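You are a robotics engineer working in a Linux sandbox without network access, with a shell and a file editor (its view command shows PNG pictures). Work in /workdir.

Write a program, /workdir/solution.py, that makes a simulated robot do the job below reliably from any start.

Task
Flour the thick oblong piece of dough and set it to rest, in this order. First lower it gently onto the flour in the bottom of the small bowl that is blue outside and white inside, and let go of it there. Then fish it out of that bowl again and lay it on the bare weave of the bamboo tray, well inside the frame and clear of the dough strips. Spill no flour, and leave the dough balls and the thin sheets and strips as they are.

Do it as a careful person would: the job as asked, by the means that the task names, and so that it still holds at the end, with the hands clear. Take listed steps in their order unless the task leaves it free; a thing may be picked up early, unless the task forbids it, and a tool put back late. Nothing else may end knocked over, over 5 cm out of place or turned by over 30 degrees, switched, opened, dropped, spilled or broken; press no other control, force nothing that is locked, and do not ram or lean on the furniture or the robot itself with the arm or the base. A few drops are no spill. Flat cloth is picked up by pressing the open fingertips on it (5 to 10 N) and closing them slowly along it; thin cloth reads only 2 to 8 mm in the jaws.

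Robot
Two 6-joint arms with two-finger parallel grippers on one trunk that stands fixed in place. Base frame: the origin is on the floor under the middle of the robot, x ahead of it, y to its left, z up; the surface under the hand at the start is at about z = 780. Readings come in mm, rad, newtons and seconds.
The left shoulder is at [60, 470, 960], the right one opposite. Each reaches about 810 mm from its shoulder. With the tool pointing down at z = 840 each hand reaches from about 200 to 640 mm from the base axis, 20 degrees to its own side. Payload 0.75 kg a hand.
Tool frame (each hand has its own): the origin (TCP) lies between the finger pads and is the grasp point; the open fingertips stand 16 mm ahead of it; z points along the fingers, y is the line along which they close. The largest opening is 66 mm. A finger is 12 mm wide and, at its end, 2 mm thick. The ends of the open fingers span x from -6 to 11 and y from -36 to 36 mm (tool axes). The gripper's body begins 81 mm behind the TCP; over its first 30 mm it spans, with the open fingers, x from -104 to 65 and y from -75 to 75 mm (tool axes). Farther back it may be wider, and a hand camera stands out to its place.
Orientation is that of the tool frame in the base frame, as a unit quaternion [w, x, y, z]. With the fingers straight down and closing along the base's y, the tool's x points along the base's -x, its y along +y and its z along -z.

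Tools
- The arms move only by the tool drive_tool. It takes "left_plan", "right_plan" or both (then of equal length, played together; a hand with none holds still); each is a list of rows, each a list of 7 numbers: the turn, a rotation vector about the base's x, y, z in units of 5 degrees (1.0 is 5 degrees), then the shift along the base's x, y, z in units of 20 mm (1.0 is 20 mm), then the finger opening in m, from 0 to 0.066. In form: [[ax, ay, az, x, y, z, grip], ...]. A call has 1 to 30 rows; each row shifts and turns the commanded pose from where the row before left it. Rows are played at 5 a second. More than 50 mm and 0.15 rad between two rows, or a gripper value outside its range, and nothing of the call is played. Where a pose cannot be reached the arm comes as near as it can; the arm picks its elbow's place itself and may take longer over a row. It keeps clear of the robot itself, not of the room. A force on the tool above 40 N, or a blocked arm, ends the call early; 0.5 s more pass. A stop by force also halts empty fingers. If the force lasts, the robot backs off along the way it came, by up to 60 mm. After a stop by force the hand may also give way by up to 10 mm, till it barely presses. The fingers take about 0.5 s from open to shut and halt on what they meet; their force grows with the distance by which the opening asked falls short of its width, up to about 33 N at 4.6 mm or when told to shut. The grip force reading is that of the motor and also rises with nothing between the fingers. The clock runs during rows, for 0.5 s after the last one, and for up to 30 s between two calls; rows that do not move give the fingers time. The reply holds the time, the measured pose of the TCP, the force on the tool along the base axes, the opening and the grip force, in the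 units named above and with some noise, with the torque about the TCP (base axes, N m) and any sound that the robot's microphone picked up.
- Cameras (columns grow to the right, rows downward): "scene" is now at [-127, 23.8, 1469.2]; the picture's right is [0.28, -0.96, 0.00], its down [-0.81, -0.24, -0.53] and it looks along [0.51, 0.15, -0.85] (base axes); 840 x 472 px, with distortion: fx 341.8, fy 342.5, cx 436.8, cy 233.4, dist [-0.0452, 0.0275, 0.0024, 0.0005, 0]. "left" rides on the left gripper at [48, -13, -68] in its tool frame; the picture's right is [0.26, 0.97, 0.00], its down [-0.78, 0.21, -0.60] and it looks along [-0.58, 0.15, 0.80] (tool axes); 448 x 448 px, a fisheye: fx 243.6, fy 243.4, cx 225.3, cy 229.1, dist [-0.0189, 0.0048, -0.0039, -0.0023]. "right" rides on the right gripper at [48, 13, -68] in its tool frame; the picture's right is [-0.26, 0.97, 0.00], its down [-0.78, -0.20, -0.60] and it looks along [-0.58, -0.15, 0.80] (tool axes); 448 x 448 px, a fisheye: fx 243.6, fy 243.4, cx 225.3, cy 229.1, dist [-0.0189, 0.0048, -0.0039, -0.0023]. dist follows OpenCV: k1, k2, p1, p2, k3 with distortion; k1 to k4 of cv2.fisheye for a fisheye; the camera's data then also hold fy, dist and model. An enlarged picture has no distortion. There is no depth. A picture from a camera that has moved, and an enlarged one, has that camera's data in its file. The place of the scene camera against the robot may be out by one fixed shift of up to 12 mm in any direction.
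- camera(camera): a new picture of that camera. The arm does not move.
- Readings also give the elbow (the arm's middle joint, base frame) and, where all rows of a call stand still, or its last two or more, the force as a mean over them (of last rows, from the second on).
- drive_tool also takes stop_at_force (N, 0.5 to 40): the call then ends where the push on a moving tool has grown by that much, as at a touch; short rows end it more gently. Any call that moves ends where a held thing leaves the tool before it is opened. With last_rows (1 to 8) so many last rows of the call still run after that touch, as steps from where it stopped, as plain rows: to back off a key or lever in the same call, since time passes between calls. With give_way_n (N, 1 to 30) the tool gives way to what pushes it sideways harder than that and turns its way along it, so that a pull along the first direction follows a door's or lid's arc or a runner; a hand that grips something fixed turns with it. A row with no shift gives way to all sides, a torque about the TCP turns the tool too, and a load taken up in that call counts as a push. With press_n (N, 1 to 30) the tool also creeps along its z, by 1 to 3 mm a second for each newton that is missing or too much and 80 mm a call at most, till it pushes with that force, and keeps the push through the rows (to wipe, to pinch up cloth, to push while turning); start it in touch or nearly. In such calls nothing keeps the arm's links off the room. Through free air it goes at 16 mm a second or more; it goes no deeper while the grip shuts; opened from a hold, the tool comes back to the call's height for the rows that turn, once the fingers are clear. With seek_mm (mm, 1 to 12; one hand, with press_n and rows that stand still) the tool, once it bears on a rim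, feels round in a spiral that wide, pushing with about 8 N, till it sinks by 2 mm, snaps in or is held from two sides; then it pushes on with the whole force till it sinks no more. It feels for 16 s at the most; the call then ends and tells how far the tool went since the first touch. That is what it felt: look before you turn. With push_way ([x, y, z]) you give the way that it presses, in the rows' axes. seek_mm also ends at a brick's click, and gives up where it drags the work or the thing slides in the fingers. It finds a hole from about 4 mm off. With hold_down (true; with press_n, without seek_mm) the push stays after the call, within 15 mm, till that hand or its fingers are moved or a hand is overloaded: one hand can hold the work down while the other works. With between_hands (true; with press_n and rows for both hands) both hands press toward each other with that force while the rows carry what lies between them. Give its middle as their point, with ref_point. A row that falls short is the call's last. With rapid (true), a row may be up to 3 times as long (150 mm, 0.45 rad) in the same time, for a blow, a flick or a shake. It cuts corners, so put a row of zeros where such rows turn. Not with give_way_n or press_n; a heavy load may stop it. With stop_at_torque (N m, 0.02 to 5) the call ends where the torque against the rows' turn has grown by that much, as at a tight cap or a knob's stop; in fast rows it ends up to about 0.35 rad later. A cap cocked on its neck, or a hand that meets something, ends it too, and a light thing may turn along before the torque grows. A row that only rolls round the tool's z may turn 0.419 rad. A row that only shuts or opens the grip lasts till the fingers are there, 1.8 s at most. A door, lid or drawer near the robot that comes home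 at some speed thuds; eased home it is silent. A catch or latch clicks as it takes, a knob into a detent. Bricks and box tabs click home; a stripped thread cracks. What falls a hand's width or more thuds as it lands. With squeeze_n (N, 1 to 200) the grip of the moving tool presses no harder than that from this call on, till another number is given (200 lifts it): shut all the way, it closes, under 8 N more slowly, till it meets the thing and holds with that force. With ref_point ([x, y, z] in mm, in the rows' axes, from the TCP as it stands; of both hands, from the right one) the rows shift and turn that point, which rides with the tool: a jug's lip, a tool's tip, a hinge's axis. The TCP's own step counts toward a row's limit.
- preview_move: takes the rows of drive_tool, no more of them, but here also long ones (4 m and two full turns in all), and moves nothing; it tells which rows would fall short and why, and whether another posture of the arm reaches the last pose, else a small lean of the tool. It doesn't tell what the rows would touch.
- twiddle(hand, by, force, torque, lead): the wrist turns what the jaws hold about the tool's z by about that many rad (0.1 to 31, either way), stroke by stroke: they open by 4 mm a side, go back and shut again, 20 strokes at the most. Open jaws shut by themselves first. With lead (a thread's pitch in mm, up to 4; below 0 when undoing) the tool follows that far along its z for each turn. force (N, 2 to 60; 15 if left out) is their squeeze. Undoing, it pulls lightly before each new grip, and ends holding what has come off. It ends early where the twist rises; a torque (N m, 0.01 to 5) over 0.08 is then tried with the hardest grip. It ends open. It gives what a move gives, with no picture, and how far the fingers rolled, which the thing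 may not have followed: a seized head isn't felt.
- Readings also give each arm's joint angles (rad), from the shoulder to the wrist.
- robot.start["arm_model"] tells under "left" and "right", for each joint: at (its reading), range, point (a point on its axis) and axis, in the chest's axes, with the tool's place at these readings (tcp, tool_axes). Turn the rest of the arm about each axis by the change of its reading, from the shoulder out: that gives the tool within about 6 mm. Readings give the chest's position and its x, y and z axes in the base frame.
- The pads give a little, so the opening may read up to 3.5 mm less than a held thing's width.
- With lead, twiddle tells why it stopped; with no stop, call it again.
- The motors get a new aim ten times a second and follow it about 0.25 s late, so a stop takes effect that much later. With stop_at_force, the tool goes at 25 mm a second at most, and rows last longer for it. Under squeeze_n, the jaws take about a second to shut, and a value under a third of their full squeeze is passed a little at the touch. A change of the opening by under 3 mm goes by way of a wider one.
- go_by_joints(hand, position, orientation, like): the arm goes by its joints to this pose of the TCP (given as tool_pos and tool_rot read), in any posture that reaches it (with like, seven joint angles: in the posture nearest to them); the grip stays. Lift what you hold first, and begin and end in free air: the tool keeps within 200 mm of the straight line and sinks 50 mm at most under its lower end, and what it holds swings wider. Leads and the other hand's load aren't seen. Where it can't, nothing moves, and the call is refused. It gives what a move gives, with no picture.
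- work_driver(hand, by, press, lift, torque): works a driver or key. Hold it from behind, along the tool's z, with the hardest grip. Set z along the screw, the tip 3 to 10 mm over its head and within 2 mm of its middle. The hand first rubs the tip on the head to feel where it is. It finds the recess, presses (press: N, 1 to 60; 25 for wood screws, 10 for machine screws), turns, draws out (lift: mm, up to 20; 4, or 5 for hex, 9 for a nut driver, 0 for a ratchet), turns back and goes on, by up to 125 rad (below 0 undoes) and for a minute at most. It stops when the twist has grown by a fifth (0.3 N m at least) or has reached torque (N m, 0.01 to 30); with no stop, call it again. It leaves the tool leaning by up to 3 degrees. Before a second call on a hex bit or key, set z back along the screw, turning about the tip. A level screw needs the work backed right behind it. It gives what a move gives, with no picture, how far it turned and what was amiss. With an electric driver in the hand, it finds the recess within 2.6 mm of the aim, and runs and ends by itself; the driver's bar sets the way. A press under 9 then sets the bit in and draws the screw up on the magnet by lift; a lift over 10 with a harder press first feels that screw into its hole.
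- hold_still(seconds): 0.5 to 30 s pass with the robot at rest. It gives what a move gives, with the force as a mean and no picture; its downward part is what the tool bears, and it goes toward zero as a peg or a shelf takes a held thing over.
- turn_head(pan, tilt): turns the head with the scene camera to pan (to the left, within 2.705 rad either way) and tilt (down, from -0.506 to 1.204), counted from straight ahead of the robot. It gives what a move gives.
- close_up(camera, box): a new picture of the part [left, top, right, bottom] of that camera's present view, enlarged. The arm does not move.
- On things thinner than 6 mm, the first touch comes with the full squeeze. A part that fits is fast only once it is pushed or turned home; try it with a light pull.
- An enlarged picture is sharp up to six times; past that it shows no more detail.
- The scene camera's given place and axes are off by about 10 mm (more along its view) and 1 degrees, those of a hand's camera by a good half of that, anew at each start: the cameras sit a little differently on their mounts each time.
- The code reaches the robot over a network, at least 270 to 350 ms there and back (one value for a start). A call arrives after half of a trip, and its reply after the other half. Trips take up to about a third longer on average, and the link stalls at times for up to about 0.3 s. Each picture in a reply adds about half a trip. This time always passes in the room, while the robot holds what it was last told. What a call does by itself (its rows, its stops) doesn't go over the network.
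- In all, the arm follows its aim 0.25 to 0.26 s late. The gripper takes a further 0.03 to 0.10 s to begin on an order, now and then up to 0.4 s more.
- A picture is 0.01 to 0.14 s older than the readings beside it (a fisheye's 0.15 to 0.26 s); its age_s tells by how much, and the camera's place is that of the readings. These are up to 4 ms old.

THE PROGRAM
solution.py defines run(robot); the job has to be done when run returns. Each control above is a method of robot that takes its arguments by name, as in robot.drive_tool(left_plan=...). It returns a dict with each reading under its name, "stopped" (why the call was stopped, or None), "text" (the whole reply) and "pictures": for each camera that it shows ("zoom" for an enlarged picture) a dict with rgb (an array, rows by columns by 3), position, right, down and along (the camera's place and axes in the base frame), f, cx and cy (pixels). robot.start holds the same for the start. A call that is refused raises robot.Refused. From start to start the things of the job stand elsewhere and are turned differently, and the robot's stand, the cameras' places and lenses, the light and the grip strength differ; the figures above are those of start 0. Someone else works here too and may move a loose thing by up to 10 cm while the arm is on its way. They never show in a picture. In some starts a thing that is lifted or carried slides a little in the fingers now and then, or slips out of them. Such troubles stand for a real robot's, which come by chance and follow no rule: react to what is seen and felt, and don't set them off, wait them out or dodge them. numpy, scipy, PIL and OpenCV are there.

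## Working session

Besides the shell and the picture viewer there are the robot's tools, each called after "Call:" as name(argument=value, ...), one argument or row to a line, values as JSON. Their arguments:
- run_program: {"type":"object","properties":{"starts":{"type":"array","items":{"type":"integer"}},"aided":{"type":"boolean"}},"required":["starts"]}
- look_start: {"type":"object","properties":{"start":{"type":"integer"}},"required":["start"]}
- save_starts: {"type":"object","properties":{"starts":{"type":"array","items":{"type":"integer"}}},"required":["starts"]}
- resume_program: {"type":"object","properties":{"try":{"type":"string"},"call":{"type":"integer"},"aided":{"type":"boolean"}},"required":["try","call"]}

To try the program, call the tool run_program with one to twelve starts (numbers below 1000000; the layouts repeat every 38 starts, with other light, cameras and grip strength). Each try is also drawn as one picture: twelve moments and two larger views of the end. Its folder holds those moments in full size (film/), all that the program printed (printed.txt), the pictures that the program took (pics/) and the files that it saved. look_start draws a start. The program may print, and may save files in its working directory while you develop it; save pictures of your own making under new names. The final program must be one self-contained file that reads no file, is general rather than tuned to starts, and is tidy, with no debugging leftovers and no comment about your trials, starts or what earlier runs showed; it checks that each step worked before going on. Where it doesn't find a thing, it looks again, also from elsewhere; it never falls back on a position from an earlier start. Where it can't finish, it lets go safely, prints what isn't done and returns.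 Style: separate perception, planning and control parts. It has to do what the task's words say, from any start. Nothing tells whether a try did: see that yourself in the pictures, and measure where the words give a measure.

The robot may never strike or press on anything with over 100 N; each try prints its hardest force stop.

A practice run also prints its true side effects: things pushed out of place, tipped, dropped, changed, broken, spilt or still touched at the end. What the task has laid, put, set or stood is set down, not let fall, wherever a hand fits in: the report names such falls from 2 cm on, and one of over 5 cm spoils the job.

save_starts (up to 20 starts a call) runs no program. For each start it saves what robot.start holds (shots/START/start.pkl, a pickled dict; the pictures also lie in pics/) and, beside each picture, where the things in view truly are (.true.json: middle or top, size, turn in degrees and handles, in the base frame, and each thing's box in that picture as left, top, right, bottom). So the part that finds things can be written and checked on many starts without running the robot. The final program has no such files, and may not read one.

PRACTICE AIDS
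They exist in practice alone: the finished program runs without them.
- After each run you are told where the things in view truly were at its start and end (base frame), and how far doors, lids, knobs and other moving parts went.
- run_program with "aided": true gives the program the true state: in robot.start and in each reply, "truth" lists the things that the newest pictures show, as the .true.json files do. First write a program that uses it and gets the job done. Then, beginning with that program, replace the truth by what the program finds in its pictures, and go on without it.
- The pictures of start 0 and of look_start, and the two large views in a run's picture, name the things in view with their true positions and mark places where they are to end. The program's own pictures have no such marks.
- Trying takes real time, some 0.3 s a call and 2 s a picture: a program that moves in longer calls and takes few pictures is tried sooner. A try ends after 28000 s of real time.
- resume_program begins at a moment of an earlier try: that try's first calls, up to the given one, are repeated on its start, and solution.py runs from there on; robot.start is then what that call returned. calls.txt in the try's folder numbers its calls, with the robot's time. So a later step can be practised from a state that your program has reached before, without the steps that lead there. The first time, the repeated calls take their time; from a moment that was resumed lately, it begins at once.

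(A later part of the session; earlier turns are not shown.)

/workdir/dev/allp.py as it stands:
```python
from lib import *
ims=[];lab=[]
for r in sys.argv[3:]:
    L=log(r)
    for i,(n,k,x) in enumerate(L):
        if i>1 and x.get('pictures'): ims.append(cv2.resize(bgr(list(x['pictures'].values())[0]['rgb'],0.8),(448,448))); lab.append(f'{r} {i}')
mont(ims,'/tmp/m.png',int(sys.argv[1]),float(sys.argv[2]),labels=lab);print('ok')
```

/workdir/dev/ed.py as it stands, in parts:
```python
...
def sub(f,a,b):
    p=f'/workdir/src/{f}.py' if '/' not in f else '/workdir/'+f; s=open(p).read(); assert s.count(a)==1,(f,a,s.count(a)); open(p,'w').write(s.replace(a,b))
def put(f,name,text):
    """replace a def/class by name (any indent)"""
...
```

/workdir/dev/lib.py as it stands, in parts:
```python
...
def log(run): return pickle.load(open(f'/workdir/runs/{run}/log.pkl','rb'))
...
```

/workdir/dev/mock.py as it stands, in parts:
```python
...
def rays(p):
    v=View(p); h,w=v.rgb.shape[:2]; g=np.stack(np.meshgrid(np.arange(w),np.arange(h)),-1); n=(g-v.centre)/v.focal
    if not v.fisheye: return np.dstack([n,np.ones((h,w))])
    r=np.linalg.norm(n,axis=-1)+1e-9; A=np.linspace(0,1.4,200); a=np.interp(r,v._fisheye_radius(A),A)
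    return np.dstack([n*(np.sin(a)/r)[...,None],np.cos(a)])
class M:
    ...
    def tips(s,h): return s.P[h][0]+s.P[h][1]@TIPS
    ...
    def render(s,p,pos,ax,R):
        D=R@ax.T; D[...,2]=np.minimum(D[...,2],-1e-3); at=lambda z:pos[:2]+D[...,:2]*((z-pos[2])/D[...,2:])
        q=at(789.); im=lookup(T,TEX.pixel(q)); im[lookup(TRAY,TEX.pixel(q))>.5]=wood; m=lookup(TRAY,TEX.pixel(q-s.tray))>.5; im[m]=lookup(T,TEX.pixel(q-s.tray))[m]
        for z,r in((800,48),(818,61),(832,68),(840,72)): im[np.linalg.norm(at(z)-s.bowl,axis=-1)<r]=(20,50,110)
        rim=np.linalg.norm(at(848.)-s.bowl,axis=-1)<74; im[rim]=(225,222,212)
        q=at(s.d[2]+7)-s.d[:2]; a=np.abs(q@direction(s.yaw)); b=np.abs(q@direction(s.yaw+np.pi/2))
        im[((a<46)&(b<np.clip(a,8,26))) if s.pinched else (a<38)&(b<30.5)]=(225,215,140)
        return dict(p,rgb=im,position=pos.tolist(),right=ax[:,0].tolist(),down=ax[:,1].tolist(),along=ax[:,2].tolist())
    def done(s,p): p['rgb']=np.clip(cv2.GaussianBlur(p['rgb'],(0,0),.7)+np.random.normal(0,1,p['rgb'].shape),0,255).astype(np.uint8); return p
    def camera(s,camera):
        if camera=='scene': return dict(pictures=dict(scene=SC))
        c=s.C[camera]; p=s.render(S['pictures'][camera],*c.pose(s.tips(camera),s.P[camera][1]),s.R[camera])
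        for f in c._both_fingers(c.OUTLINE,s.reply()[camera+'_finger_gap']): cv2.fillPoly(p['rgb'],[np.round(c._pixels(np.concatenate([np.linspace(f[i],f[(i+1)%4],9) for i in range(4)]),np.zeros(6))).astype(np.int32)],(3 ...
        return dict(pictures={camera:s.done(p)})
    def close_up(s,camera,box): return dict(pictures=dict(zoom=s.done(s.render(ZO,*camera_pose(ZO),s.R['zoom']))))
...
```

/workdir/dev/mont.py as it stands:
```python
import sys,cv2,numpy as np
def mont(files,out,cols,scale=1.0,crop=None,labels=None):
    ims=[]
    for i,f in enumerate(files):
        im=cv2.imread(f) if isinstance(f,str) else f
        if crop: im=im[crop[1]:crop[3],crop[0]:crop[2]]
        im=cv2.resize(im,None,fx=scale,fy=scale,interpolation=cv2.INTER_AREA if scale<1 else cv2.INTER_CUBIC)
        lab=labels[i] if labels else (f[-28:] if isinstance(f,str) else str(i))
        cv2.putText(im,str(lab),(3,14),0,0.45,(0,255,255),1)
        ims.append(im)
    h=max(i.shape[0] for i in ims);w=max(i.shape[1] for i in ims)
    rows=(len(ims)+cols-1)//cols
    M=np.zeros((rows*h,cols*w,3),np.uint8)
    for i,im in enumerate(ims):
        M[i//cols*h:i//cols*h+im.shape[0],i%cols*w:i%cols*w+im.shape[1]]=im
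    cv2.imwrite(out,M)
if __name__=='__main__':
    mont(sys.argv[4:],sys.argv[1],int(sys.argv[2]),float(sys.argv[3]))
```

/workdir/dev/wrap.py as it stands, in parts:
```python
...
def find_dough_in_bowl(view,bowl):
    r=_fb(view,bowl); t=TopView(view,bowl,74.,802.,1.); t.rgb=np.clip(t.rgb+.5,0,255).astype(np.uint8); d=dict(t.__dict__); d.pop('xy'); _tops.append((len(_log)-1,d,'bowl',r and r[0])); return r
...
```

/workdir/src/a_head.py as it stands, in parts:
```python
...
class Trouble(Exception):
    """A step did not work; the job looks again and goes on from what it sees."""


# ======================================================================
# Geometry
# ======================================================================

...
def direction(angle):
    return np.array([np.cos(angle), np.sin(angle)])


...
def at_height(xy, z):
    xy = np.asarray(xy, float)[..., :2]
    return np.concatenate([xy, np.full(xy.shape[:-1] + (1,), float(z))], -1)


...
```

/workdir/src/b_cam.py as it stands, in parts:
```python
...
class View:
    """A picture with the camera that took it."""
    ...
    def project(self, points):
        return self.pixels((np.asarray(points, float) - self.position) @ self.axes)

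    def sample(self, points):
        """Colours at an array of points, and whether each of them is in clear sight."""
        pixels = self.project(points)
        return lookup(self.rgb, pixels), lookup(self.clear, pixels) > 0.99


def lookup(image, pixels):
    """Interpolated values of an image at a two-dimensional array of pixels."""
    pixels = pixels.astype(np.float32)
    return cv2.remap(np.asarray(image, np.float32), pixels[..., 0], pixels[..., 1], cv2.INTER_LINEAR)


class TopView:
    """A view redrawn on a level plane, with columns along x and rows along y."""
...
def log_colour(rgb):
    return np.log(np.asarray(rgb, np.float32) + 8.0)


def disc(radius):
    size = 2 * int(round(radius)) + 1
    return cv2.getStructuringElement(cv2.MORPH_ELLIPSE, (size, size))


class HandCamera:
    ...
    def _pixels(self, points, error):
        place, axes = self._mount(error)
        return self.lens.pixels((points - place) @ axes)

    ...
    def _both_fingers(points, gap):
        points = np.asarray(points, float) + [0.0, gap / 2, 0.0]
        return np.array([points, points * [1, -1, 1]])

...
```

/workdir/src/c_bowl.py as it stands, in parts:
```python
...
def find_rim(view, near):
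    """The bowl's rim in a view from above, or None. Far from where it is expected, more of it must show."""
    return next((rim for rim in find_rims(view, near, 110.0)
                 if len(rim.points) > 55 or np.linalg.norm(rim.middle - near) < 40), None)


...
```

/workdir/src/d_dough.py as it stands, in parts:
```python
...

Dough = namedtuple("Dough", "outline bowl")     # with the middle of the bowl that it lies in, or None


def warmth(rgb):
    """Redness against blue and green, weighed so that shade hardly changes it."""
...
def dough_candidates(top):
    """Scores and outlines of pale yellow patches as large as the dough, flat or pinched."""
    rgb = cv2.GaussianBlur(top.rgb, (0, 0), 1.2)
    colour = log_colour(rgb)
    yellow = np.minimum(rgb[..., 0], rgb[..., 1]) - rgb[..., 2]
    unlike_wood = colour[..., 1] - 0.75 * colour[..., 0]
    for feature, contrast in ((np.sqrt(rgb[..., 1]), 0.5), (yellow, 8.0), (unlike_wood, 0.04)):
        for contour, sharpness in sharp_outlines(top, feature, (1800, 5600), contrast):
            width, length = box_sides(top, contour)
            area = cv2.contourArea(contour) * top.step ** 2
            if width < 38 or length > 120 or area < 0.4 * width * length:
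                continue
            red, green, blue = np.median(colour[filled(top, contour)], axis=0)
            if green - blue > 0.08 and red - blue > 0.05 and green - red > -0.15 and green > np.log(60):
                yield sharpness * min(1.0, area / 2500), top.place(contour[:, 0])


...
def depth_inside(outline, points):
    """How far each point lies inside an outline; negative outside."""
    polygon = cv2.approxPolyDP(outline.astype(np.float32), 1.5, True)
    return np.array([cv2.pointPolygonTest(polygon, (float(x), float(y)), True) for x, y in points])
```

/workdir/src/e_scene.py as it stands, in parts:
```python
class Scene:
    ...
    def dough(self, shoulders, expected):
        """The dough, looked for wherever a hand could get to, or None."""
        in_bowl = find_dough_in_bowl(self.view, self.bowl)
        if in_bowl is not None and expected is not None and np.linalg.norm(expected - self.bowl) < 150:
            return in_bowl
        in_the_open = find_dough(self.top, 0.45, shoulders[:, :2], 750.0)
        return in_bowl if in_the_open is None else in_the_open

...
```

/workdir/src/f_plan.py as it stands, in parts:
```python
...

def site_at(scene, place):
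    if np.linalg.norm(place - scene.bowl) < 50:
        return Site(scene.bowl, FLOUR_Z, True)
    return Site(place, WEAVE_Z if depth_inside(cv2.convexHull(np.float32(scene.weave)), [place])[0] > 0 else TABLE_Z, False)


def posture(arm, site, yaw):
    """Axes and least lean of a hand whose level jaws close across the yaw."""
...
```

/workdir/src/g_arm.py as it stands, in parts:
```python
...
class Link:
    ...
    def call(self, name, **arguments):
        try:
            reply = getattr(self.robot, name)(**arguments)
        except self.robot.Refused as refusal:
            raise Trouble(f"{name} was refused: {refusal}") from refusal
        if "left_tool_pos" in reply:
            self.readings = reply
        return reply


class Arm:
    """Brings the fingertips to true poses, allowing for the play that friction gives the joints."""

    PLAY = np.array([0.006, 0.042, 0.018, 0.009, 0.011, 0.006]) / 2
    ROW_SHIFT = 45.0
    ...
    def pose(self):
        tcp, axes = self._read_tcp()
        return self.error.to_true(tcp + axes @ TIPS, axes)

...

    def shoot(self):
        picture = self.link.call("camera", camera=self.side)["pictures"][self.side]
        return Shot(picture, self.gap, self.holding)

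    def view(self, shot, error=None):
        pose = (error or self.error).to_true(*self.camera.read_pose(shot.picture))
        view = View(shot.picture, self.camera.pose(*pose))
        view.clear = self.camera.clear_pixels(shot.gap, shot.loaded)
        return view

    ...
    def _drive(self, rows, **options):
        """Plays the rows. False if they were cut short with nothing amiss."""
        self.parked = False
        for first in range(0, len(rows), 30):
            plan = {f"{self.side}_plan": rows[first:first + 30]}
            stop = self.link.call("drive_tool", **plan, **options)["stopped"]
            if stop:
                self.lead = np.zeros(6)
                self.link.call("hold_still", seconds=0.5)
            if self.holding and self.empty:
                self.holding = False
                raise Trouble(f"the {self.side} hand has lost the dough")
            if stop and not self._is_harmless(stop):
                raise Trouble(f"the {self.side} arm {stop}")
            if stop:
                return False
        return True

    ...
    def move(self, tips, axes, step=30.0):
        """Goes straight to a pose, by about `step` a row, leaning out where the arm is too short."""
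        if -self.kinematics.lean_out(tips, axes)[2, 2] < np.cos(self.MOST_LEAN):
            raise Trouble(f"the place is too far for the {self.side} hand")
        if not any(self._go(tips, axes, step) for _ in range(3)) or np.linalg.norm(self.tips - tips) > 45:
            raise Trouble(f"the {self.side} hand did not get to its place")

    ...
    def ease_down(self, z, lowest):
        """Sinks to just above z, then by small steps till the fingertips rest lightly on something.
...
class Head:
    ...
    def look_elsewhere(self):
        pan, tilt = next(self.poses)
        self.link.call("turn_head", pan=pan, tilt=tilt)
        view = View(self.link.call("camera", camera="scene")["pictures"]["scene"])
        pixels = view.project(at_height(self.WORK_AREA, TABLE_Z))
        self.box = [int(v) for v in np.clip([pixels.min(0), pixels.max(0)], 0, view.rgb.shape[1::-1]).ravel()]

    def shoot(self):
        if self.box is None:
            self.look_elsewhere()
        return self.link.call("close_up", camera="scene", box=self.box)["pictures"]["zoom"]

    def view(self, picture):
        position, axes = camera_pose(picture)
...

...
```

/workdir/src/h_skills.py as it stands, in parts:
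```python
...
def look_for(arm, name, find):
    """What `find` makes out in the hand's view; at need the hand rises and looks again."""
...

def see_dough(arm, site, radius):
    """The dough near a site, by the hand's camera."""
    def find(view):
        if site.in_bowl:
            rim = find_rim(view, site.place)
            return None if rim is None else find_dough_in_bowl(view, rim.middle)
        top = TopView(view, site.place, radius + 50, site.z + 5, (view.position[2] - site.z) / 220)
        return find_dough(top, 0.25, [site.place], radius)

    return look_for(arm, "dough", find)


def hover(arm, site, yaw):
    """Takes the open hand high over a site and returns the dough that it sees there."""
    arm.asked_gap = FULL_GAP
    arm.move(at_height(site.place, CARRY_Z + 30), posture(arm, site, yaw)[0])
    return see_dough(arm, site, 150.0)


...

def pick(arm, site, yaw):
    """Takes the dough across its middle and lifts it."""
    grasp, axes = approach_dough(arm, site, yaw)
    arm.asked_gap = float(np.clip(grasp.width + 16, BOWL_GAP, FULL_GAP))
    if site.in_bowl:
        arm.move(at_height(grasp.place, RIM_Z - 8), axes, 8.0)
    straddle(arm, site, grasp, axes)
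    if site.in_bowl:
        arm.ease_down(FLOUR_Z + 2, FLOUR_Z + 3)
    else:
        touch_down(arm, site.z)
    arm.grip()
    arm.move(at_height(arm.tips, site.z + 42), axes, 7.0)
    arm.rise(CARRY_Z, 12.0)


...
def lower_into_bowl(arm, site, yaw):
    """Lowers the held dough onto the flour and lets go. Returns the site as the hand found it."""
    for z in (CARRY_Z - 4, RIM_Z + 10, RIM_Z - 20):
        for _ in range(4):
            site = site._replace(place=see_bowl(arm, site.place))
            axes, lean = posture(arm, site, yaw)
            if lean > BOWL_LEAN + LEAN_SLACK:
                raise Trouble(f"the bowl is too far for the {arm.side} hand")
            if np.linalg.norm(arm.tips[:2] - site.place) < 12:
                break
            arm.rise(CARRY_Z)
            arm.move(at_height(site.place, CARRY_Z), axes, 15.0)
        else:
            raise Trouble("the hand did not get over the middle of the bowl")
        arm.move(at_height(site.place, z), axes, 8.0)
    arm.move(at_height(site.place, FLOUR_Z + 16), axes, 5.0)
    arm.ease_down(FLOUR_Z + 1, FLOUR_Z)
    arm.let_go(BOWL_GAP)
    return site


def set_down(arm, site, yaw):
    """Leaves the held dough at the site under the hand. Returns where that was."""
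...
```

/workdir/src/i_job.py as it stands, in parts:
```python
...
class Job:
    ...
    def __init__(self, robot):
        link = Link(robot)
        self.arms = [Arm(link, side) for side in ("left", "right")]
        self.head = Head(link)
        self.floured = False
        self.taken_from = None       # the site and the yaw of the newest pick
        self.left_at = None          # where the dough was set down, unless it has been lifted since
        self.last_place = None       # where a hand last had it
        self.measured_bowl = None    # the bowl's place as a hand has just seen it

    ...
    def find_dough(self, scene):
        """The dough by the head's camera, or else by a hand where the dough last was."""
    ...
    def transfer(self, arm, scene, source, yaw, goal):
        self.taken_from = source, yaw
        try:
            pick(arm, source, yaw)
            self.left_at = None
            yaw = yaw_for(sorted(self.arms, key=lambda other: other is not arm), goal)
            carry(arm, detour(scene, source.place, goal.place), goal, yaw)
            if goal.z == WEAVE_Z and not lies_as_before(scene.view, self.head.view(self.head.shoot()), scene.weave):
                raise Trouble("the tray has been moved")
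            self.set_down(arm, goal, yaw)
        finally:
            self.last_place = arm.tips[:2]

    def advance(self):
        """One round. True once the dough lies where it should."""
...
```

View /tmp/m.png

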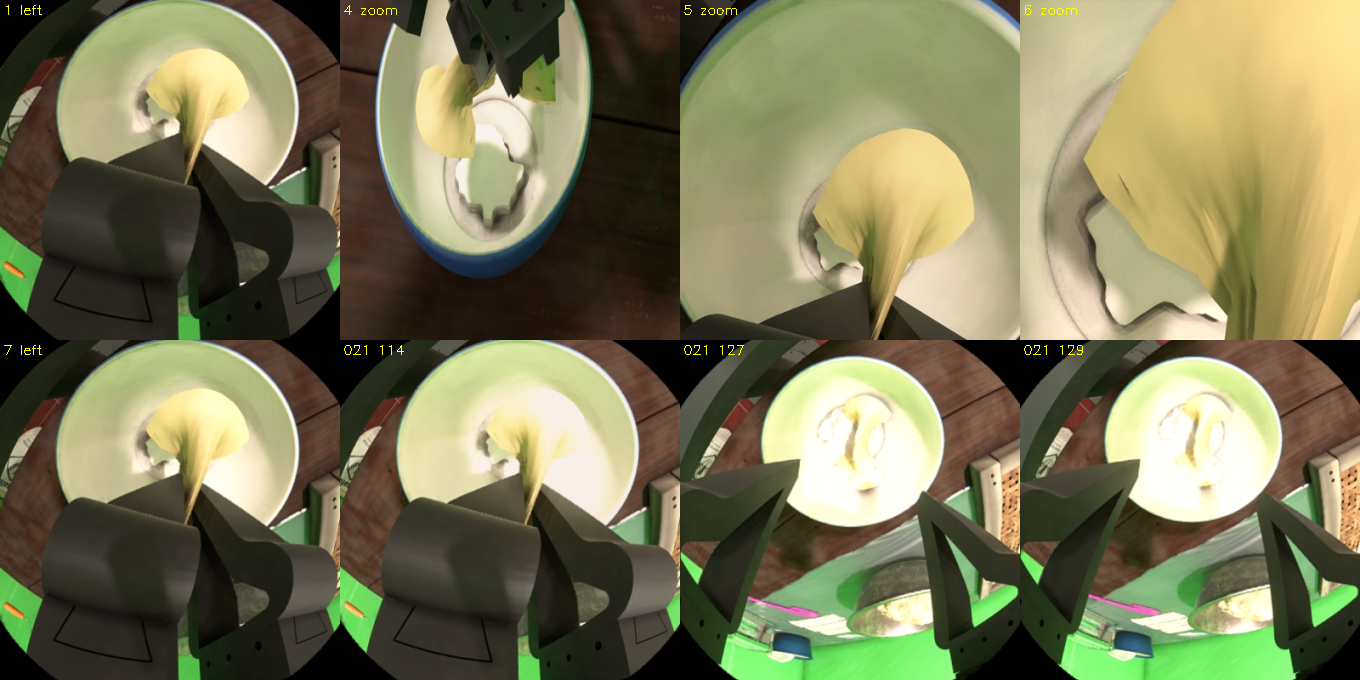

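```bash
cd /workdir/dev; python - <<'E'
from lib import *
L=log('028_start3'); M=log('021_start3')
A=[L[1][2]['pictures']['left'],L[7][2]['pictures']['left'],M[114][2]['pictures']['left']]
for p in A: print([p['rgb'][y-5:y+5,x-5:x+5].mean((0,1)).round() for x,y in ((110,260),(130,100),(420,200),(290,110),(220,100))])
for i in (1,5,6):
    p=list(L[i][2]['pictures'].values())[0]; print({k:(v if k!='rgb' else v.shape) for k,v in p.items()})
E
cat > ../solution.py <<'E'
import numpy as np, pickle
def run(robot):
    L=[('start',{},robot.start)]
    for k in range(3): L.append(('camera',{},robot.camera(camera='left')))
    for box in ([95,10,365,260],[160,60,300,210],[160,60,300,210]): L.append(('z',{},robot.close_up(camera='left',box=box)))
    for k in range(2): L.append(('camera',{},robot.camera(camera='left')))
    pickle.dump(L,open('log.pkl','wb'))
E
```

```text
[array([49., 46., 38.]), array([177., 177., 126.]), array([60., 56., 38.]), array([255., 243., 173.]), array([241., 217., 136.])]
[array([53., 50., 42.]), array([188., 189., 135.]), array([72., 65., 46.]), array([255., 252., 188.]), array([253., 229., 147.])]
[array([64., 60., 51.]), array([220., 219., 159.]), array([79., 74., 51.]), array([249., 240., 228.]), array([250., 241., 187.])]
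{'position': array([265. , 169.9, 941.3]), 'right': array([ 0.56,  0.83, -0.03]), 'down': array([ 0.68, -0.43,  0.59]), 'along': array([ 0.48, -0.35, -0.8 ]), 'f': 243.6, 'cx': 225.3, 'cy': 229.1, 'fy': 243.4, 'dist': array([-0.02,  0.  , -0.  , -0.  ]), 'model': 'fisheye', 'age_s': 0.155, 'rgb': (448, 448, 3)}
{'position': array([264.6, 170. , 940.6]), 'right': array([ 0.56,  0.83, -0.03]), 'down': array([ 0.68, -0.44,  0.59]), 'along': array([ 0.48, -0.35, -0.81]), 'f': 334.9, 'cx': 224.6, 'cy': 446.5, 'age_s': 0.151, 'rgb': (448, 448, 3)}
{'position': array([264.5, 170. , 940.5]), 'right': array([ 0.56,  0.83, -0.03]), 'down': array([ 0.68, -0.44,  0.59]), 'along': array([ 0.48, -0.35, -0.81]), 'f': 949.8, 'cx': 225.3, 'cy': 683.4, 'age_s': 0.183, 'rgb': (448, 448, 3)}
```

Call:
resume_program(
  try="021_start3",
  call=126,
  aided=true,
)

```text
start 3: the program ran to its end; ended at 217 s after 8 calls; force stops 0; side effects: something was spilt; picture: runs/029_start3/film.png
truly, at the start (base frame, mm): flattened dough piece middle [427.0, -215.0, 784.0]; cereal bowl middle [303.0, 143.0, 814.0], turned -30.0 degrees; bamboo tray middle [680.0, 440.0, 796.0], turned -95.0 degrees; floury dough bowl middle [608.0, 58.0, 827.0], turned -90.0 degrees; dough lump middle [616.0, 74.0, 827.0]; purple spatula middle [522.0, -296.0, 784.0], turned -151.0 degrees
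truly, at the end (base frame, mm): flattened dough piece middle [315.0, 147.0, 802.0]; cereal bowl middle [303.0, 143.0, 814.0], turned -30.0 degrees; bamboo tray middle [680.0, 440.0, 796.0], turned -95.0 degrees; pasta machine crank middle [503.0, -495.0, 871.0], turned to -0.0 degrees (shut 0.0, open 360.0); left wide noodle roller middle [563.0, -599.0, 887.0], turned to 0.0 degrees (shut 0.0, open 360.0); right wide noodle roller middle [562.0, -616.0, 887.0], turned to 0.0 degrees (shut 0.0, open 360.0); plain roller middle [566.0, -548.0, 880.0], turned to -0.0 degrees (shut 0.0, open 360.0); left fine noodle roller middle [561.0, -635.0, 887.0], turned to 0.0 degrees (shut 0.0, open 360.0); right fine noodle roller middle [560.0, -652.0, 887.0], turned to 0.0 degrees (shut 0.0, open 360.0); floury dough bowl middle [608.0, 58.0, 827.0], turned -90.0 degrees; dough lump middle [616.0, 74.0, 827.0]; thickness dial middle [668.0, -536.0, 880.0], turned to 45.0 degrees (shut 0.0, open 270.0)
truly, parts that move: pasta machine crank turns from 0 (shut) to 360 (open) degrees: -0 at the start, -0 to -0 on the way, -0 at the end; left wide noodle roller turns from 0 (shut) to 360 (open) degrees: 0 at the start, 0 to 0 on the way, 0 at the end; right wide noodle roller turns from 0 (shut) to 360 (open) degrees: 0 at the start, 0 to 0 on the way, 0 at the end; plain roller turns from 0 (shut) to 360 (open) degrees: -0 at the start, -0 to -0 on the way, -0 at the end; left fine noodle roller turns from 0 (shut) to 360 (open) degrees: 0 at the start, 0 to 0 on the way, 0 at the end; right fine noodle roller turns from 0 (shut) to 360 (open) degrees: 0 at the start, 0 to 0 on the way, 0 at the end; thickness dial turns from 0 (shut) to 270 (open) degrees: 45 at the start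, 45 to 45 on the way, 45 at the end
```

```bash
cd /workdir/dev; python allp.py 4 0.75 029_start3
```

```text
ok
```

View /tmp/m.png

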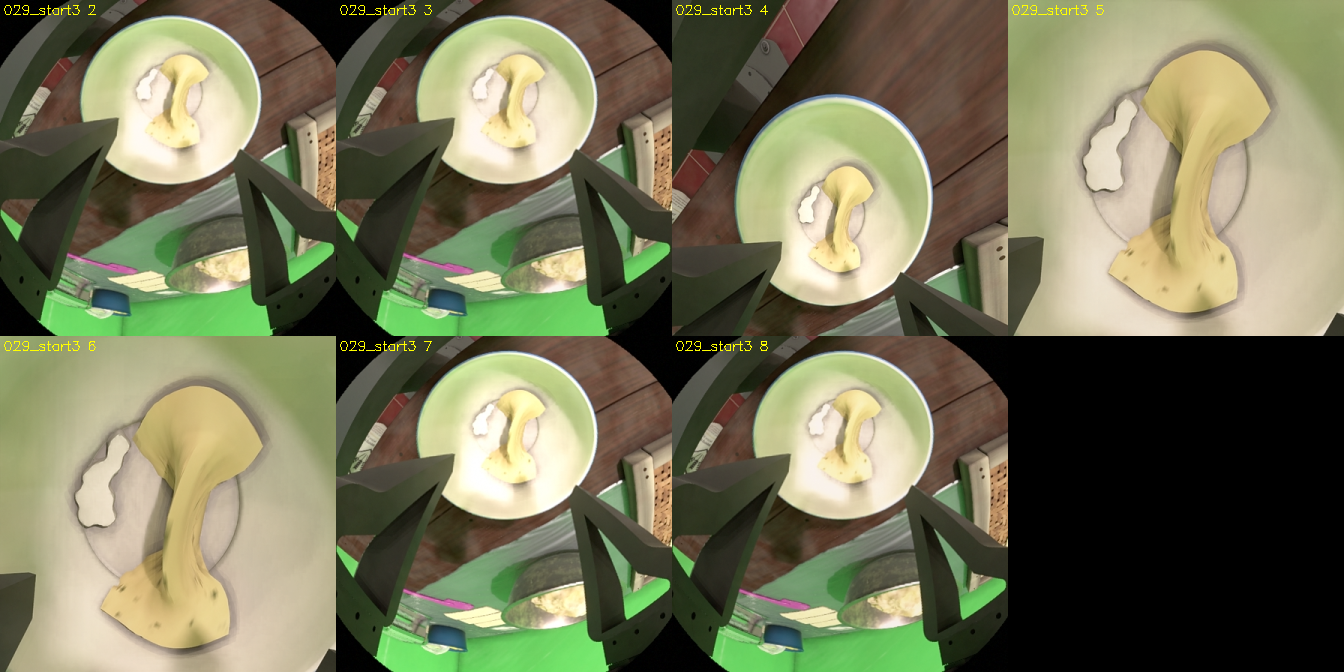

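```bash
cd /workdir/dev; cat ed.py; cat mock.py; cat t12.py t14.py tops.py; grep -n FLOUR_Z ../src/*.py *.py | cut -c1-150
```

```text
import re
def sub(f,a,b):
    p=f'/workdir/src/{f}.py' if '/' not in f else '/workdir/'+f; s=open(p).read(); assert s.count(a)==1,(f,a,s.count(a)); open(p,'w').write(s.replace(a,b))
def put(f,name,text):
    """replace a def/class by name (any indent)"""
    p=f'/workdir/src/{f}.py'; L=open(p).read().split('\n')
    ix=[i for i,l in enumerate(L) if re.match(rf'\s*(def|class) {name}\b',l)]; assert len(ix)==1,(name,ix)
    i=ix[0]; ind=len(L[i])-len(L[i].lstrip()); j=i+1
    while j<len(L) and (not L[j].strip() or len(L[j])-len(L[j].lstrip())>ind): j+=1
    if text:
        while not L[j-1].strip(): j-=1
    L[i:j]=text.strip('\n').split('\n') if text else []
    open(p,'w').write('\n'.join(L).rstrip('\n')+'\n')
"""Crude offline stand-in: ideal arms, flat scene. usage: mock.py event[,event] [bowlx bowly]"""
import sys,os,io,contextlib,lib
from lib import *
L=log('019_start1'); S=L[0][2]; ZO=L[5][2]['pictures']['zoom']; SC=L[4][2]['pictures']['scene']
TEX=TopView(View(ZO),(600,130),(520,800),789,2.); sc=Scene(View(ZO))
T=TEX.rgb.copy(); wood=np.median(T[bare_table(TEX)],0); T[~TEX.seen]=wood
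for c,r in((sc.bowl+(25,5),125),(middle_of(sc.dough(np.array([[60,-470,0]]),None).outline),60)): T[np.linalg.norm(TEX.xy-c,axis=-1)<r]=wood
TRAY=ndimage.distance_transform_edt(~TEX.mask(cv2.convexHull(np.float32(sc.weave))[:,0]))*2<70
def rays(p):
    v=View(p); h,w=v.rgb.shape[:2]; g=np.stack(np.meshgrid(np.arange(w),np.arange(h)),-1); n=(g-v.centre)/v.focal
    if not v.fisheye: return np.dstack([n,np.ones((h,w))])
    r=np.linalg.norm(n,axis=-1)+1e-9; A=np.linspace(0,1.4,200); a=np.interp(r,v._fisheye_radius(A),A)
    return np.dstack([n*(np.sin(a)/r)[...,None],np.cos(a)])
class M:
    class Refused(Exception): pass
    def __init__(s,ev,bowl):
        s.ev=set(ev); s.bowl=np.array(bowl,float); s.d=np.array([427.,-215,780]); s.yaw=np.pi/2; s.pinched=False; s.held=None; s.tray=np.zeros(2); s.n=0; s.picks=0
        s.P={h:pose(S,h) for h in('left','right')}; s.g={h:66. for h in s.P}; s.start=S
        s.C={h:HandCamera(S['pictures'][h],*s.P[h]) for h in s.P}; s.R={h:rays(S['pictures'][h]) for h in s.P}; s.R['zoom']=rays(ZO)
    def tips(s,h): return s.P[h][0]+s.P[h][1]@TIPS
    def floor(s,p):
        if np.linalg.norm(p[:2]-s.bowl)<70: return 788.5
        return 789. if lookup(TRAY,TEX.pixel(p[:2]-s.tray)[None,None])[0,0]>.5 else 780.
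    def fire(s,e,c):
        if e in s.ev and c: s.ev.remove(e); print('  EVENT',e,file=sys.stderr); return True
    def reply(s,stop=None):
        r={k:v for k,v in S.items() if k not in('pictures','truth')}; s.n+=1; r.update(t=s.n,stopped=stop,text='')
        for h,(p,R) in s.P.items():
            r[h+'_tool_pos']=p.tolist(); r[h+'_tool_rot']=np.roll(Rotation.from_matrix(R).as_quat(),1).tolist(); r[h+'_finger_gap']=max(s.g[h],4. if s.held==h else 0); r[h+'_finger_force']=4.*(s.held==h)
        return r
    def drop(s):
        s.held=None; f=s.floor(s.d); print(f'  released at {s.d.round()} fall {s.d[2]-f:.0f} bowl off {np.linalg.norm(s.d[:2]-s.bowl):.0f}',file=sys.stderr); s.d[2]=f
        if f==788.5: s.d[:2]=s.bowl+np.clip(s.d[:2]-s.bowl,-8,8)
    def drive_tool(s,left_plan=None,right_plan=None,**k):
        h='left' if left_plan else 'right'; rows=left_plan or right_plan; assert 1<=len(rows)<=30; json.dumps(rows)
        for r in rows:
            r=np.array(r); assert np.linalg.norm(r[3:6])*20<=50 and np.radians(np.linalg.norm(r[:3])*5)<=.15 and 0<=r[6]<=.066,r
            p,R=s.P[h]; t0=s.tips(h); h0=split_axes(R)[0]; s.P[h]=(p+r[3:6]*20,rotation(np.radians(r[:3]*5))@R); t=s.tips(h)
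            s.P[h][0][2]+=max(0,s.floor(t)-t[2]); t=s.tips(h); g0,s.g[h]=s.g[h],r[6]*1000
            if t[2]<848 and 50<np.linalg.norm(t[:2]-s.bowl)<95: print('  HIT BOWL',t,file=sys.stderr)
            if s.held==h:
                s.d=s.d+t-t0; s.yaw+=split_axes(s.P[h][1])[0]-h0
                if s.g[h]>12: s.drop()
                elif s.fire('slip1',t[2]>860 and t[1]>-120) or s.fire('slipbowl',t[2]>860 and np.linalg.norm(t[:2]-s.bowl)<20) or s.fire('slip2',t[1]>280) or s.fire('sliptray',t[0]>610 and t[1]>200) or s.fire('sliplow',t[2]>805) or ('slipalways' in s.ev and t[2]>805):
                    s.drop(); return s.reply('stopped: the held thing left the tool')
            elif s.g[h]<12<=g0 and np.linalg.norm(t-s.d)<18 and not s.held: s.held=h; s.pinched=True; s.picks+=1; print('  picked',h,(t-s.d).round(1),file=sys.stderr)
            if s.fire('dough',np.linalg.norm(t-s.d)<150) or s.fire('doughlate',np.linalg.norm(t-s.d)<45): s.d+=(-80,55,0); s.yaw+=.4
            if s.fire('bowl',np.linalg.norm(t[:2]-s.bowl)<150) or s.fire('bowl2',s.held and np.linalg.norm(t[:2]-s.bowl)<150) or s.fire('bowl3',s.picks and h=='left' and np.linalg.norm(t[:2]-s.bowl)<150):
                if not s.held and np.linalg.norm(s.d[:2]-s.bowl)<30: s.d[:2]+=(-10,-99)
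                s.bowl+=(-10,-99)
            if s.fire('bowlfar',s.held and np.linalg.norm(t[:2]-s.bowl)<150): s.bowl+=(35,93)
            if s.fire('tray',s.held and t[1]>250): s.tray+=(-50,80)
            if s.fire('force',s.held and t[2]>860 and t[1]>-150): return s.reply('stopped: the arm is blocked')
        return s.reply()
    def hold_still(s,seconds): assert seconds>=.5; return s.reply()
    def turn_head(s,pan,tilt): return s.reply()
    def render(s,p,pos,ax,R):
        D=R@ax.T; D[...,2]=np.minimum(D[...,2],-1e-3); at=lambda z:pos[:2]+D[...,:2]*((z-pos[2])/D[...,2:])
        q=at(789.); im=lookup(T,TEX.pixel(q)); im[lookup(TRAY,TEX.pixel(q))>.5]=wood; m=lookup(TRAY,TEX.pixel(q-s.tray))>.5; im[m]=lookup(T,TEX.pixel(q-s.tray))[m]
        for z,r in((800,48),(818,61),(832,68),(840,72)): im[np.linalg.norm(at(z)-s.bowl,axis=-1)<r]=(20,50,110)
        rim=np.linalg.norm(at(848.)-s.bowl,axis=-1)<74; im[rim]=(225,222,212)
        q=at(s.d[2]+7)-s.d[:2]; a=np.abs(q@direction(s.yaw)); b=np.abs(q@direction(s.yaw+np.pi/2))
        im[((a<46)&(b<np.clip(a,8,26))) if s.pinched else (a<38)&(b<30.5)]=(225,215,140)
        return dict(p,rgb=im,position=pos.tolist(),right=ax[:,0].tolist(),down=ax[:,1].tolist(),along=ax[:,2].tolist())
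    def done(s,p): p['rgb']=np.clip(cv2.GaussianBlur(p['rgb'],(0,0),.7)+np.random.normal(0,1,p['rgb'].shape),0,255).astype(np.uint8); return p
    def camera(s,camera):
        if camera=='scene': return dict(pictures=dict(scene=SC))
        c=s.C[camera]; p=s.render(S['pictures'][camera],*c.pose(s.tips(camera),s.P[camera][1]),s.R[camera])
        for f in c._both_fingers(c.OUTLINE,s.reply()[camera+'_finger_gap']): cv2.fillPoly(p['rgb'],[np.round(c._pixels(np.concatenate([np.linspace(f[i],f[(i+1)%4],9) for i in range(4)]),np.zeros(6))).astype(np.int32)],(30,30,30))
        return dict(pictures={camera:s.done(p)})
    def close_up(s,camera,box): return dict(pictures=dict(zoom=s.done(s.render(ZO,*camera_pose(ZO),s.R['zoom']))))
os.chdir('/tmp'); G={}; exec(open('/workdir/solution.py').read(),G); G['Arm'].PLAY*=.1
for ev in sys.argv[1].split():
    print('##',ev,file=sys.stderr); m=M(ev.split(','),sys.argv[2:4] or (300,90)); out=io.StringIO()
    with contextlib.redirect_stdout(out): G['run'](m)
    o=out.getvalue(); open('/tmp/mock.txt','w').write(o)
    if 'Traceback' in o: print(o[o.index('Traceback'):].strip()[-900:],file=sys.stderr)
    print(*[l for l in o.split('\n') if l.startswith(('Look','Done','Not'))][-6:],m.n,'calls',sep=' | ',file=sys.stderr)
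from lib import *
sh=np.array([[60,470,960.],[60,-470,960]])
from multiprocessing import Pool
def one(a):
    r,i=a
    L=log(r); v=View(L[i][2]['pictures']['zoom']); t0=time.time()
    s=Scene(v); t=np.array(true(L,i)['centre'][:2])
    if s.bowl is None: return f'{r} {i} nobowl'
    b=find_dough_in_bowl(v,s.bowl)
    c=[(sc,middle_of(o),cv2.contourArea(o.astype(np.float32))) for sc,o in dough_candidates(s.top)]
    g=max([x for x in c if np.linalg.norm(x[1]-t)<70],key=lambda x:x[0],default=None); o=max([x for x in c if np.linalg.norm(x[1]-t)>=70],key=lambda x:x[0],default=None)
    f=lambda x: x and f'{x[0]:.2f} {x[1].round()} {x[2]:.0f}'
    return f'{r} {i} true {t} inbowl {None if b is None else middle_of(b).round()} good {f(g)} other {f(o)} {time.time()-t0:.1f}s'
A=[]
for r in sys.argv[1:]:
  for d in sorted(glob.glob(f'/workdir/runs/{r}*')):
    r=d.split('/')[-1]; L=log(r); A+=[(r,i) for i,p in pics(L,'zoom') if p['f']<1000]
with Pool(4) as P: print('\n'.join(P.map(one,A)))
# offline calibration on logged shots + in-bowl detection
from lib import *
import lib
ims=[];lab=[]
for d in sorted(glob.glob('/workdir/runs/016*')+glob.glob('/workdir/runs/019*')):
    r=d.split('/')[-1]; L=log(r)
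    for side in('right','left'):
        P=[(i,p) for i,p in pics(L,side) if i>0][:4]
        if len(P)<4 or len(sys.argv)>1: continue
        lk=lib._Lk(); lk.readings=L[0][2]; a=Arm(lk,side); shots=[Shot(p,last(L,i)[side+'_finger_gap'],False) for i,p in P]
        b=np.array(true(L,P[0][0],'cereal')['centre'][:2]); G=[HandError(a.shoulder,(x,y,0,0)) for x in(0,-4,4) for y in(0,-4,4,-8,8)]
        t0=time.time()
        try:
            n=[(lambda s:(int(np.linalg.norm(s[0]-b)),len(s[1])))(sight_rim(a,s,b,G)) for s in shots]; e=fit_hand(a,shots,b,G)
            print(r,side,n,np.degrees(e.tilt),e.lift[2].round(1),a.camera.error[:3],sight_rim(a,shots[-1],b,[e])[0]-b,f'{time.time()-t0:.1f}s')
        except Trouble as t: print(r,side,t)
    n=0
    for i,(nm,k,x) in enumerate(L):
        if i<5 or not x.get('pictures'): continue
        c=list(x['pictures'])[0]; tr=true(L,i); b=np.array(true(L,i,'cereal')['centre'][:2]); has=np.linalg.norm(np.array(tr['centre'][:2])-b)<40 and tr['centre'][2]<806
        if c=='scene' or (c!='zoom' and (not has or last(L,i)[c+'_finger_gap']<60)) or (c=='zoom' and not has and i>5): continue
        v=View(x['pictures'][c]) if c=='zoom' else hview(L,i); rim=find_rim(v,b)
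        if c!='zoom' and np.linalg.norm(np.array(last(L,i)[c+'_tool_pos'][:2])-b)>30: continue
        o=find_dough_in_bowl(v,rim.middle); top=TopView(v,rim.middle,74,802,1.); im=bgr(top.rgb)
        if o is None and not has: continue
        if o is not None:
            cv2.polylines(im,[top.pixel(o).astype(np.int32)],True,(0,0,255)); g=plan_grasp(o,rim.middle); e=direction(g.yaw+np.pi/2)*max(20,g.width/2+7)
            cv2.line(im,top.pixel(g.place-e).astype(int),top.pixel(g.place+e).astype(int),(255,0,0),1)
        ims.append(im); lab.append(f'{r[9:]} {i}')
mont(ims,'/tmp/m.png',9,1,labels=lab);print('ok')
# tops.py cols run[:i,j] ...
from lib import *
ims=[];lab=[]
for a in sys.argv[2:]:
    r,_,ix=a.partition(':'); r=r.replace('s','_start'); ix=[int(v) for v in ix.split('-')] if ix else (0,9999)
    for i,t,k,res in pickle.load(open(f'/workdir/runs/{r}/tops.pkl','rb')):
        if not ix[0]<=i<=ix[1] or t['step']==2.0: continue
        im=bgr(t['rgb']*(0.6+0.4*t['seen'][...,None])); g=190/im.shape[0]; im=cv2.resize(im,(190,190),interpolation=cv2.INTER_AREA)
        if res is not None: cv2.polylines(im,[((res-t['corner'])/t['step']*g).astype(np.int32)],True,(0,0,255))
        ims.append(im); lab.append(f'{r[9:]} {i}')
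mont(ims,'/tmp/m.png',int(sys.argv[1]),1,labels=lab);print('ok',len(ims))
../src/a_head.py:23:FLOUR_Z = TABLE_Z + 10.0
../src/d_dough.py:70:    z = FLOUR_Z + 12.0
../src/f_plan.py:17:        return Site(scene.bowl, FLOUR_Z, True)
../src/h_skills.py:124:        arm.ease_down(FLOUR_Z + 2, FLOUR_Z + 3)
../src/h_skills.py:152:    arm.move(at_height(site.place, FLOUR_Z + 16), axes, 5.0)
../src/h_skills.py:153:    arm.ease_down(FLOUR_Z + 1, FLOUR_Z)
e1.py:32:    z = FLOUR_Z + 12.0
e2.py:177:        arm.ease_down(FLOUR_Z + 2, FLOUR_Z + 3)
e2.py:212:    arm.move(at_height(site.place, FLOUR_Z + 16), axes, 5.0)
e2.py:213:    arm.ease_down(FLOUR_Z + 1, FLOUR_Z)
e2.py:369:        return Site(scene.bowl, FLOUR_Z, True)
e3.py:88:    z = FLOUR_Z + 12.0
t6.py:14:    src=j.site_of(sc,d); b=Site(sc.bowl,FLOUR_Z,True); print(src,plan_grasp(d),b,[np.degrees(lean_at(a,b)) for a in j.arms],np.degrees(yaw_fo
```

```bash
cd /workdir/dev; python - <<'E'
from ed import *
sub('a_head','FLOUR_Z = TABLE_Z + 10.0\n','BOWL_Z = TABLE_Z + 21.0              # fingertips this high stay out of the flour that the dough rests on\n')
sub('d_dough','''    z = FLOUR_Z + 12.0
    top = TopView(view, bowl, RIM_RADIUS, z, 1.0)
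    at_rim = top.xy + (view.position[:2] - top.xy) * (RIM_Z - z) / (view.position[2] - z)
''','''    top = TopView(view, bowl, RIM_RADIUS, BOWL_Z, 1.0)
    at_rim = top.xy + (view.position[:2] - top.xy) * (RIM_Z - BOWL_Z) / (view.position[2] - BOWL_Z)
''')
sub('d_dough','''            if green - blue > 0.08 and red - blue > 0.05 and green - red > -0.15 and green > np.log(60):
''','''            yellowish = green - blue > 0.08 and red - blue > 0.05 and green - red > -0.15 and green > np.log(60)
            if yellowish or min(red, green) > log_colour(GLARE):
''')
sub('d_dough','''that it lies in, or None
''','''that it lies in, or None

GLARE = 225.0        # colours this bright may be washed out
''')
put('f_plan','site_at','''
def site_at(scene, place):
    if np.linalg.norm(place - scene.bowl) < 50:
        return Site(scene.bowl, BOWL_Z, True)
    on_tray = depth_inside(cv2.convexHull(np.float32(scene.weave)), [place])[0] > 0
    return Site(place, WEAVE_Z if on_tray else TABLE_Z, False)
''')
sub('b_cam','''    def sample(self, points):''','''    def box_around(self, points):
        pixels = self.project(points)
        return [int(v) for v in np.clip([pixels.min(0), pixels.max(0)], 0, self.rgb.shape[1::-1]).ravel()]

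    def sample(self, points):''')
put('b_cam','clear_pixels','''
    def clear_pixels(self, view, gap, loaded):
        """Where a plain or enlarged picture shows the room rather than the hand and its load."""
        clear = np.zeros(self.lens.clear.shape, np.uint8)
        cv2.circle(clear, tuple(int(c) for c in self.lens.centre), int(self.FIELD * self.lens.focal[0]), 1, -1)
        bodies = [*self._both_fingers(self.FINGER_TIP, gap), *self._both_fingers(self.FINGER_BASE, gap)]
        for points in bodies + [np.array(self.LOAD, float)] * loaded:
            points = ((points[:, None] + points[None]) / 2).reshape(-1, 3)
            cv2.fillConvexPoly(clear, cv2.convexHull(self._pixels(points, self.error).astype(np.int32)), 0)
        clear = cv2.erode(clear, disc(2))
        if view.fisheye:
            return clear
        lines = at_height((np.dstack(np.indices(view.clear.shape)[::-1]) - view.centre) / view.focal, 1.0)
        return lookup(clear, self.lens.pixels(lines))
''')
sub('g_arm','''    def shoot(self):
        picture = self.link.call("camera", camera=self.side)["pictures"][self.side]
        return Shot(picture, self.gap, self.holding)
''','''    def shoot(self, box=None):
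        return Shot(self.link.picture(self.side, box), self.gap, self.holding)
''')
sub('g_arm','clear_pixels(shot.gap','clear_pixels(view, shot.gap')
sub('g_arm','''            self.readings = reply
        return reply
''','''            self.readings = reply
        return reply

    def picture(self, camera, box=None):
        if box is None:
            return self.call("camera", camera=camera)["pictures"][camera]
        return self.call("close_up", camera=camera, box=box)["pictures"]["zoom"]
''')
sub('g_arm','''        view = View(self.link.call("camera", camera="scene")["pictures"]["scene"])
        pixels = view.project(at_height(self.WORK_AREA, TABLE_Z))
        self.box = [int(v) for v in np.clip([pixels.min(0), pixels.max(0)], 0, view.rgb.shape[1::-1]).ravel()]
''','''        self.box = View(self.link.picture("scene")).box_around(at_height(self.WORK_AREA, TABLE_Z))
''')
sub('g_arm','''        return self.link.call("close_up", camera="scene", box=self.box)["pictures"]["zoom"]''','''        return self.link.picture("scene", self.box)''')
put('h_skills','see_dough','''
def see_dough(arm, site, radius):
    """The dough near a site, by the hand's camera."""
    def on_open_ground(view):
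        top = TopView(view, site.place, radius + 50, site.z + 5, (view.position[2] - site.z) / 220)
        return find_dough(top, 0.25, [site.place], radius)

    def in_bowl(view):
        """An enlarged picture is exposed for the white bowl, which glares in a plain one."""
        rim = find_rim(view, site.place)
        if rim is None:
            return None
        bottom = at_height(rim.middle + 58.0 * direction(np.arange(12) * np.pi / 6).T, BOWL_Z)
        close = arm.view(arm.shoot(view.box_around(bottom)))
        return find_dough_in_bowl(close, rim.middle) or find_dough_in_bowl(view, rim.middle)

    return look_for(arm, "dough", in_bowl if site.in_bowl else on_open_ground)
''')
sub('h_skills','''def pick(arm, site, yaw):
    """Takes the dough across its middle and lifts it."""''','''def pick(arm, site, yaw, misses):
    """Takes the dough across its middle and lifts it. In the bowl, each miss lets the fingers go deeper."""''')
sub('h_skills','''        arm.ease_down(FLOUR_Z + 2, FLOUR_Z + 3)
''','''        z = site.z + 3 - 4.5 * min(misses, 2)
        arm.ease_down(z, z)
''')
sub('h_skills','''    arm.move(at_height(site.place, FLOUR_Z + 16), axes, 5.0)
    arm.ease_down(FLOUR_Z + 1, FLOUR_Z)
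''','''    arm.move(at_height(site.place, site.z + 12), axes, 5.0)
    arm.ease_down(site.z + 1, site.z + 1)
''')
sub('h_skills','RIM_Z + 10, RIM_Z - 20)','RIM_Z + 10, RIM_Z - 15)')
sub('i_job','''        self.taken_from = None ''','''        self.misses = 0              # grips in the bowl that came up empty
        self.taken_from = None ''')
sub('i_job','pick(arm, source, yaw)','pick(arm, source, yaw, self.misses)')
sub('i_job','''            self.set_down(arm, goal, yaw)
        finally:''','''            self.set_down(arm, goal, yaw)
        except Lost:
            self.misses += source.in_bowl and self.left_at is not None
            raise
        finally:''')
sub('a_head','''goes on from what it sees."""
''','''goes on from what it sees."""


class Lost(Trouble):
    """The jaws are empty where they should hold the dough."""
''')
sub('g_arm','raise Trouble(f"the {self.side} hand has lost','raise Lost(f"the {self.side} hand has lost')
sub('dev/mock.py',"    def close_up(s,camera,box): return","""    def close_up(s,camera,box):
        if camera!='scene':
            assert box[2]>box[0] and box[3]>box[1]
            R=s.R[camera]; a,b=R[box[1],box[0]],R[box[3]-1,box[2]-1]; a=a[:2]/a[2]; b=b[:2]/b[2]; f=448/(b-a).max(); c=224-f*(a+b)/2
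            p={k:v for k,v in S['pictures'][camera].items() if k not in('fy','dist','model')}; p.update(f=f,cx=c[0],cy=c[1])
            return dict(pictures=dict(zoom=s.done(s.render(p,*s.C[camera].pose(s.tips(camera),s.P[camera][1]),rays(p)))))
        return""")
E
python tops.py 7 021s3:12-60 021s6:12-40
```

```text
ok 27
```

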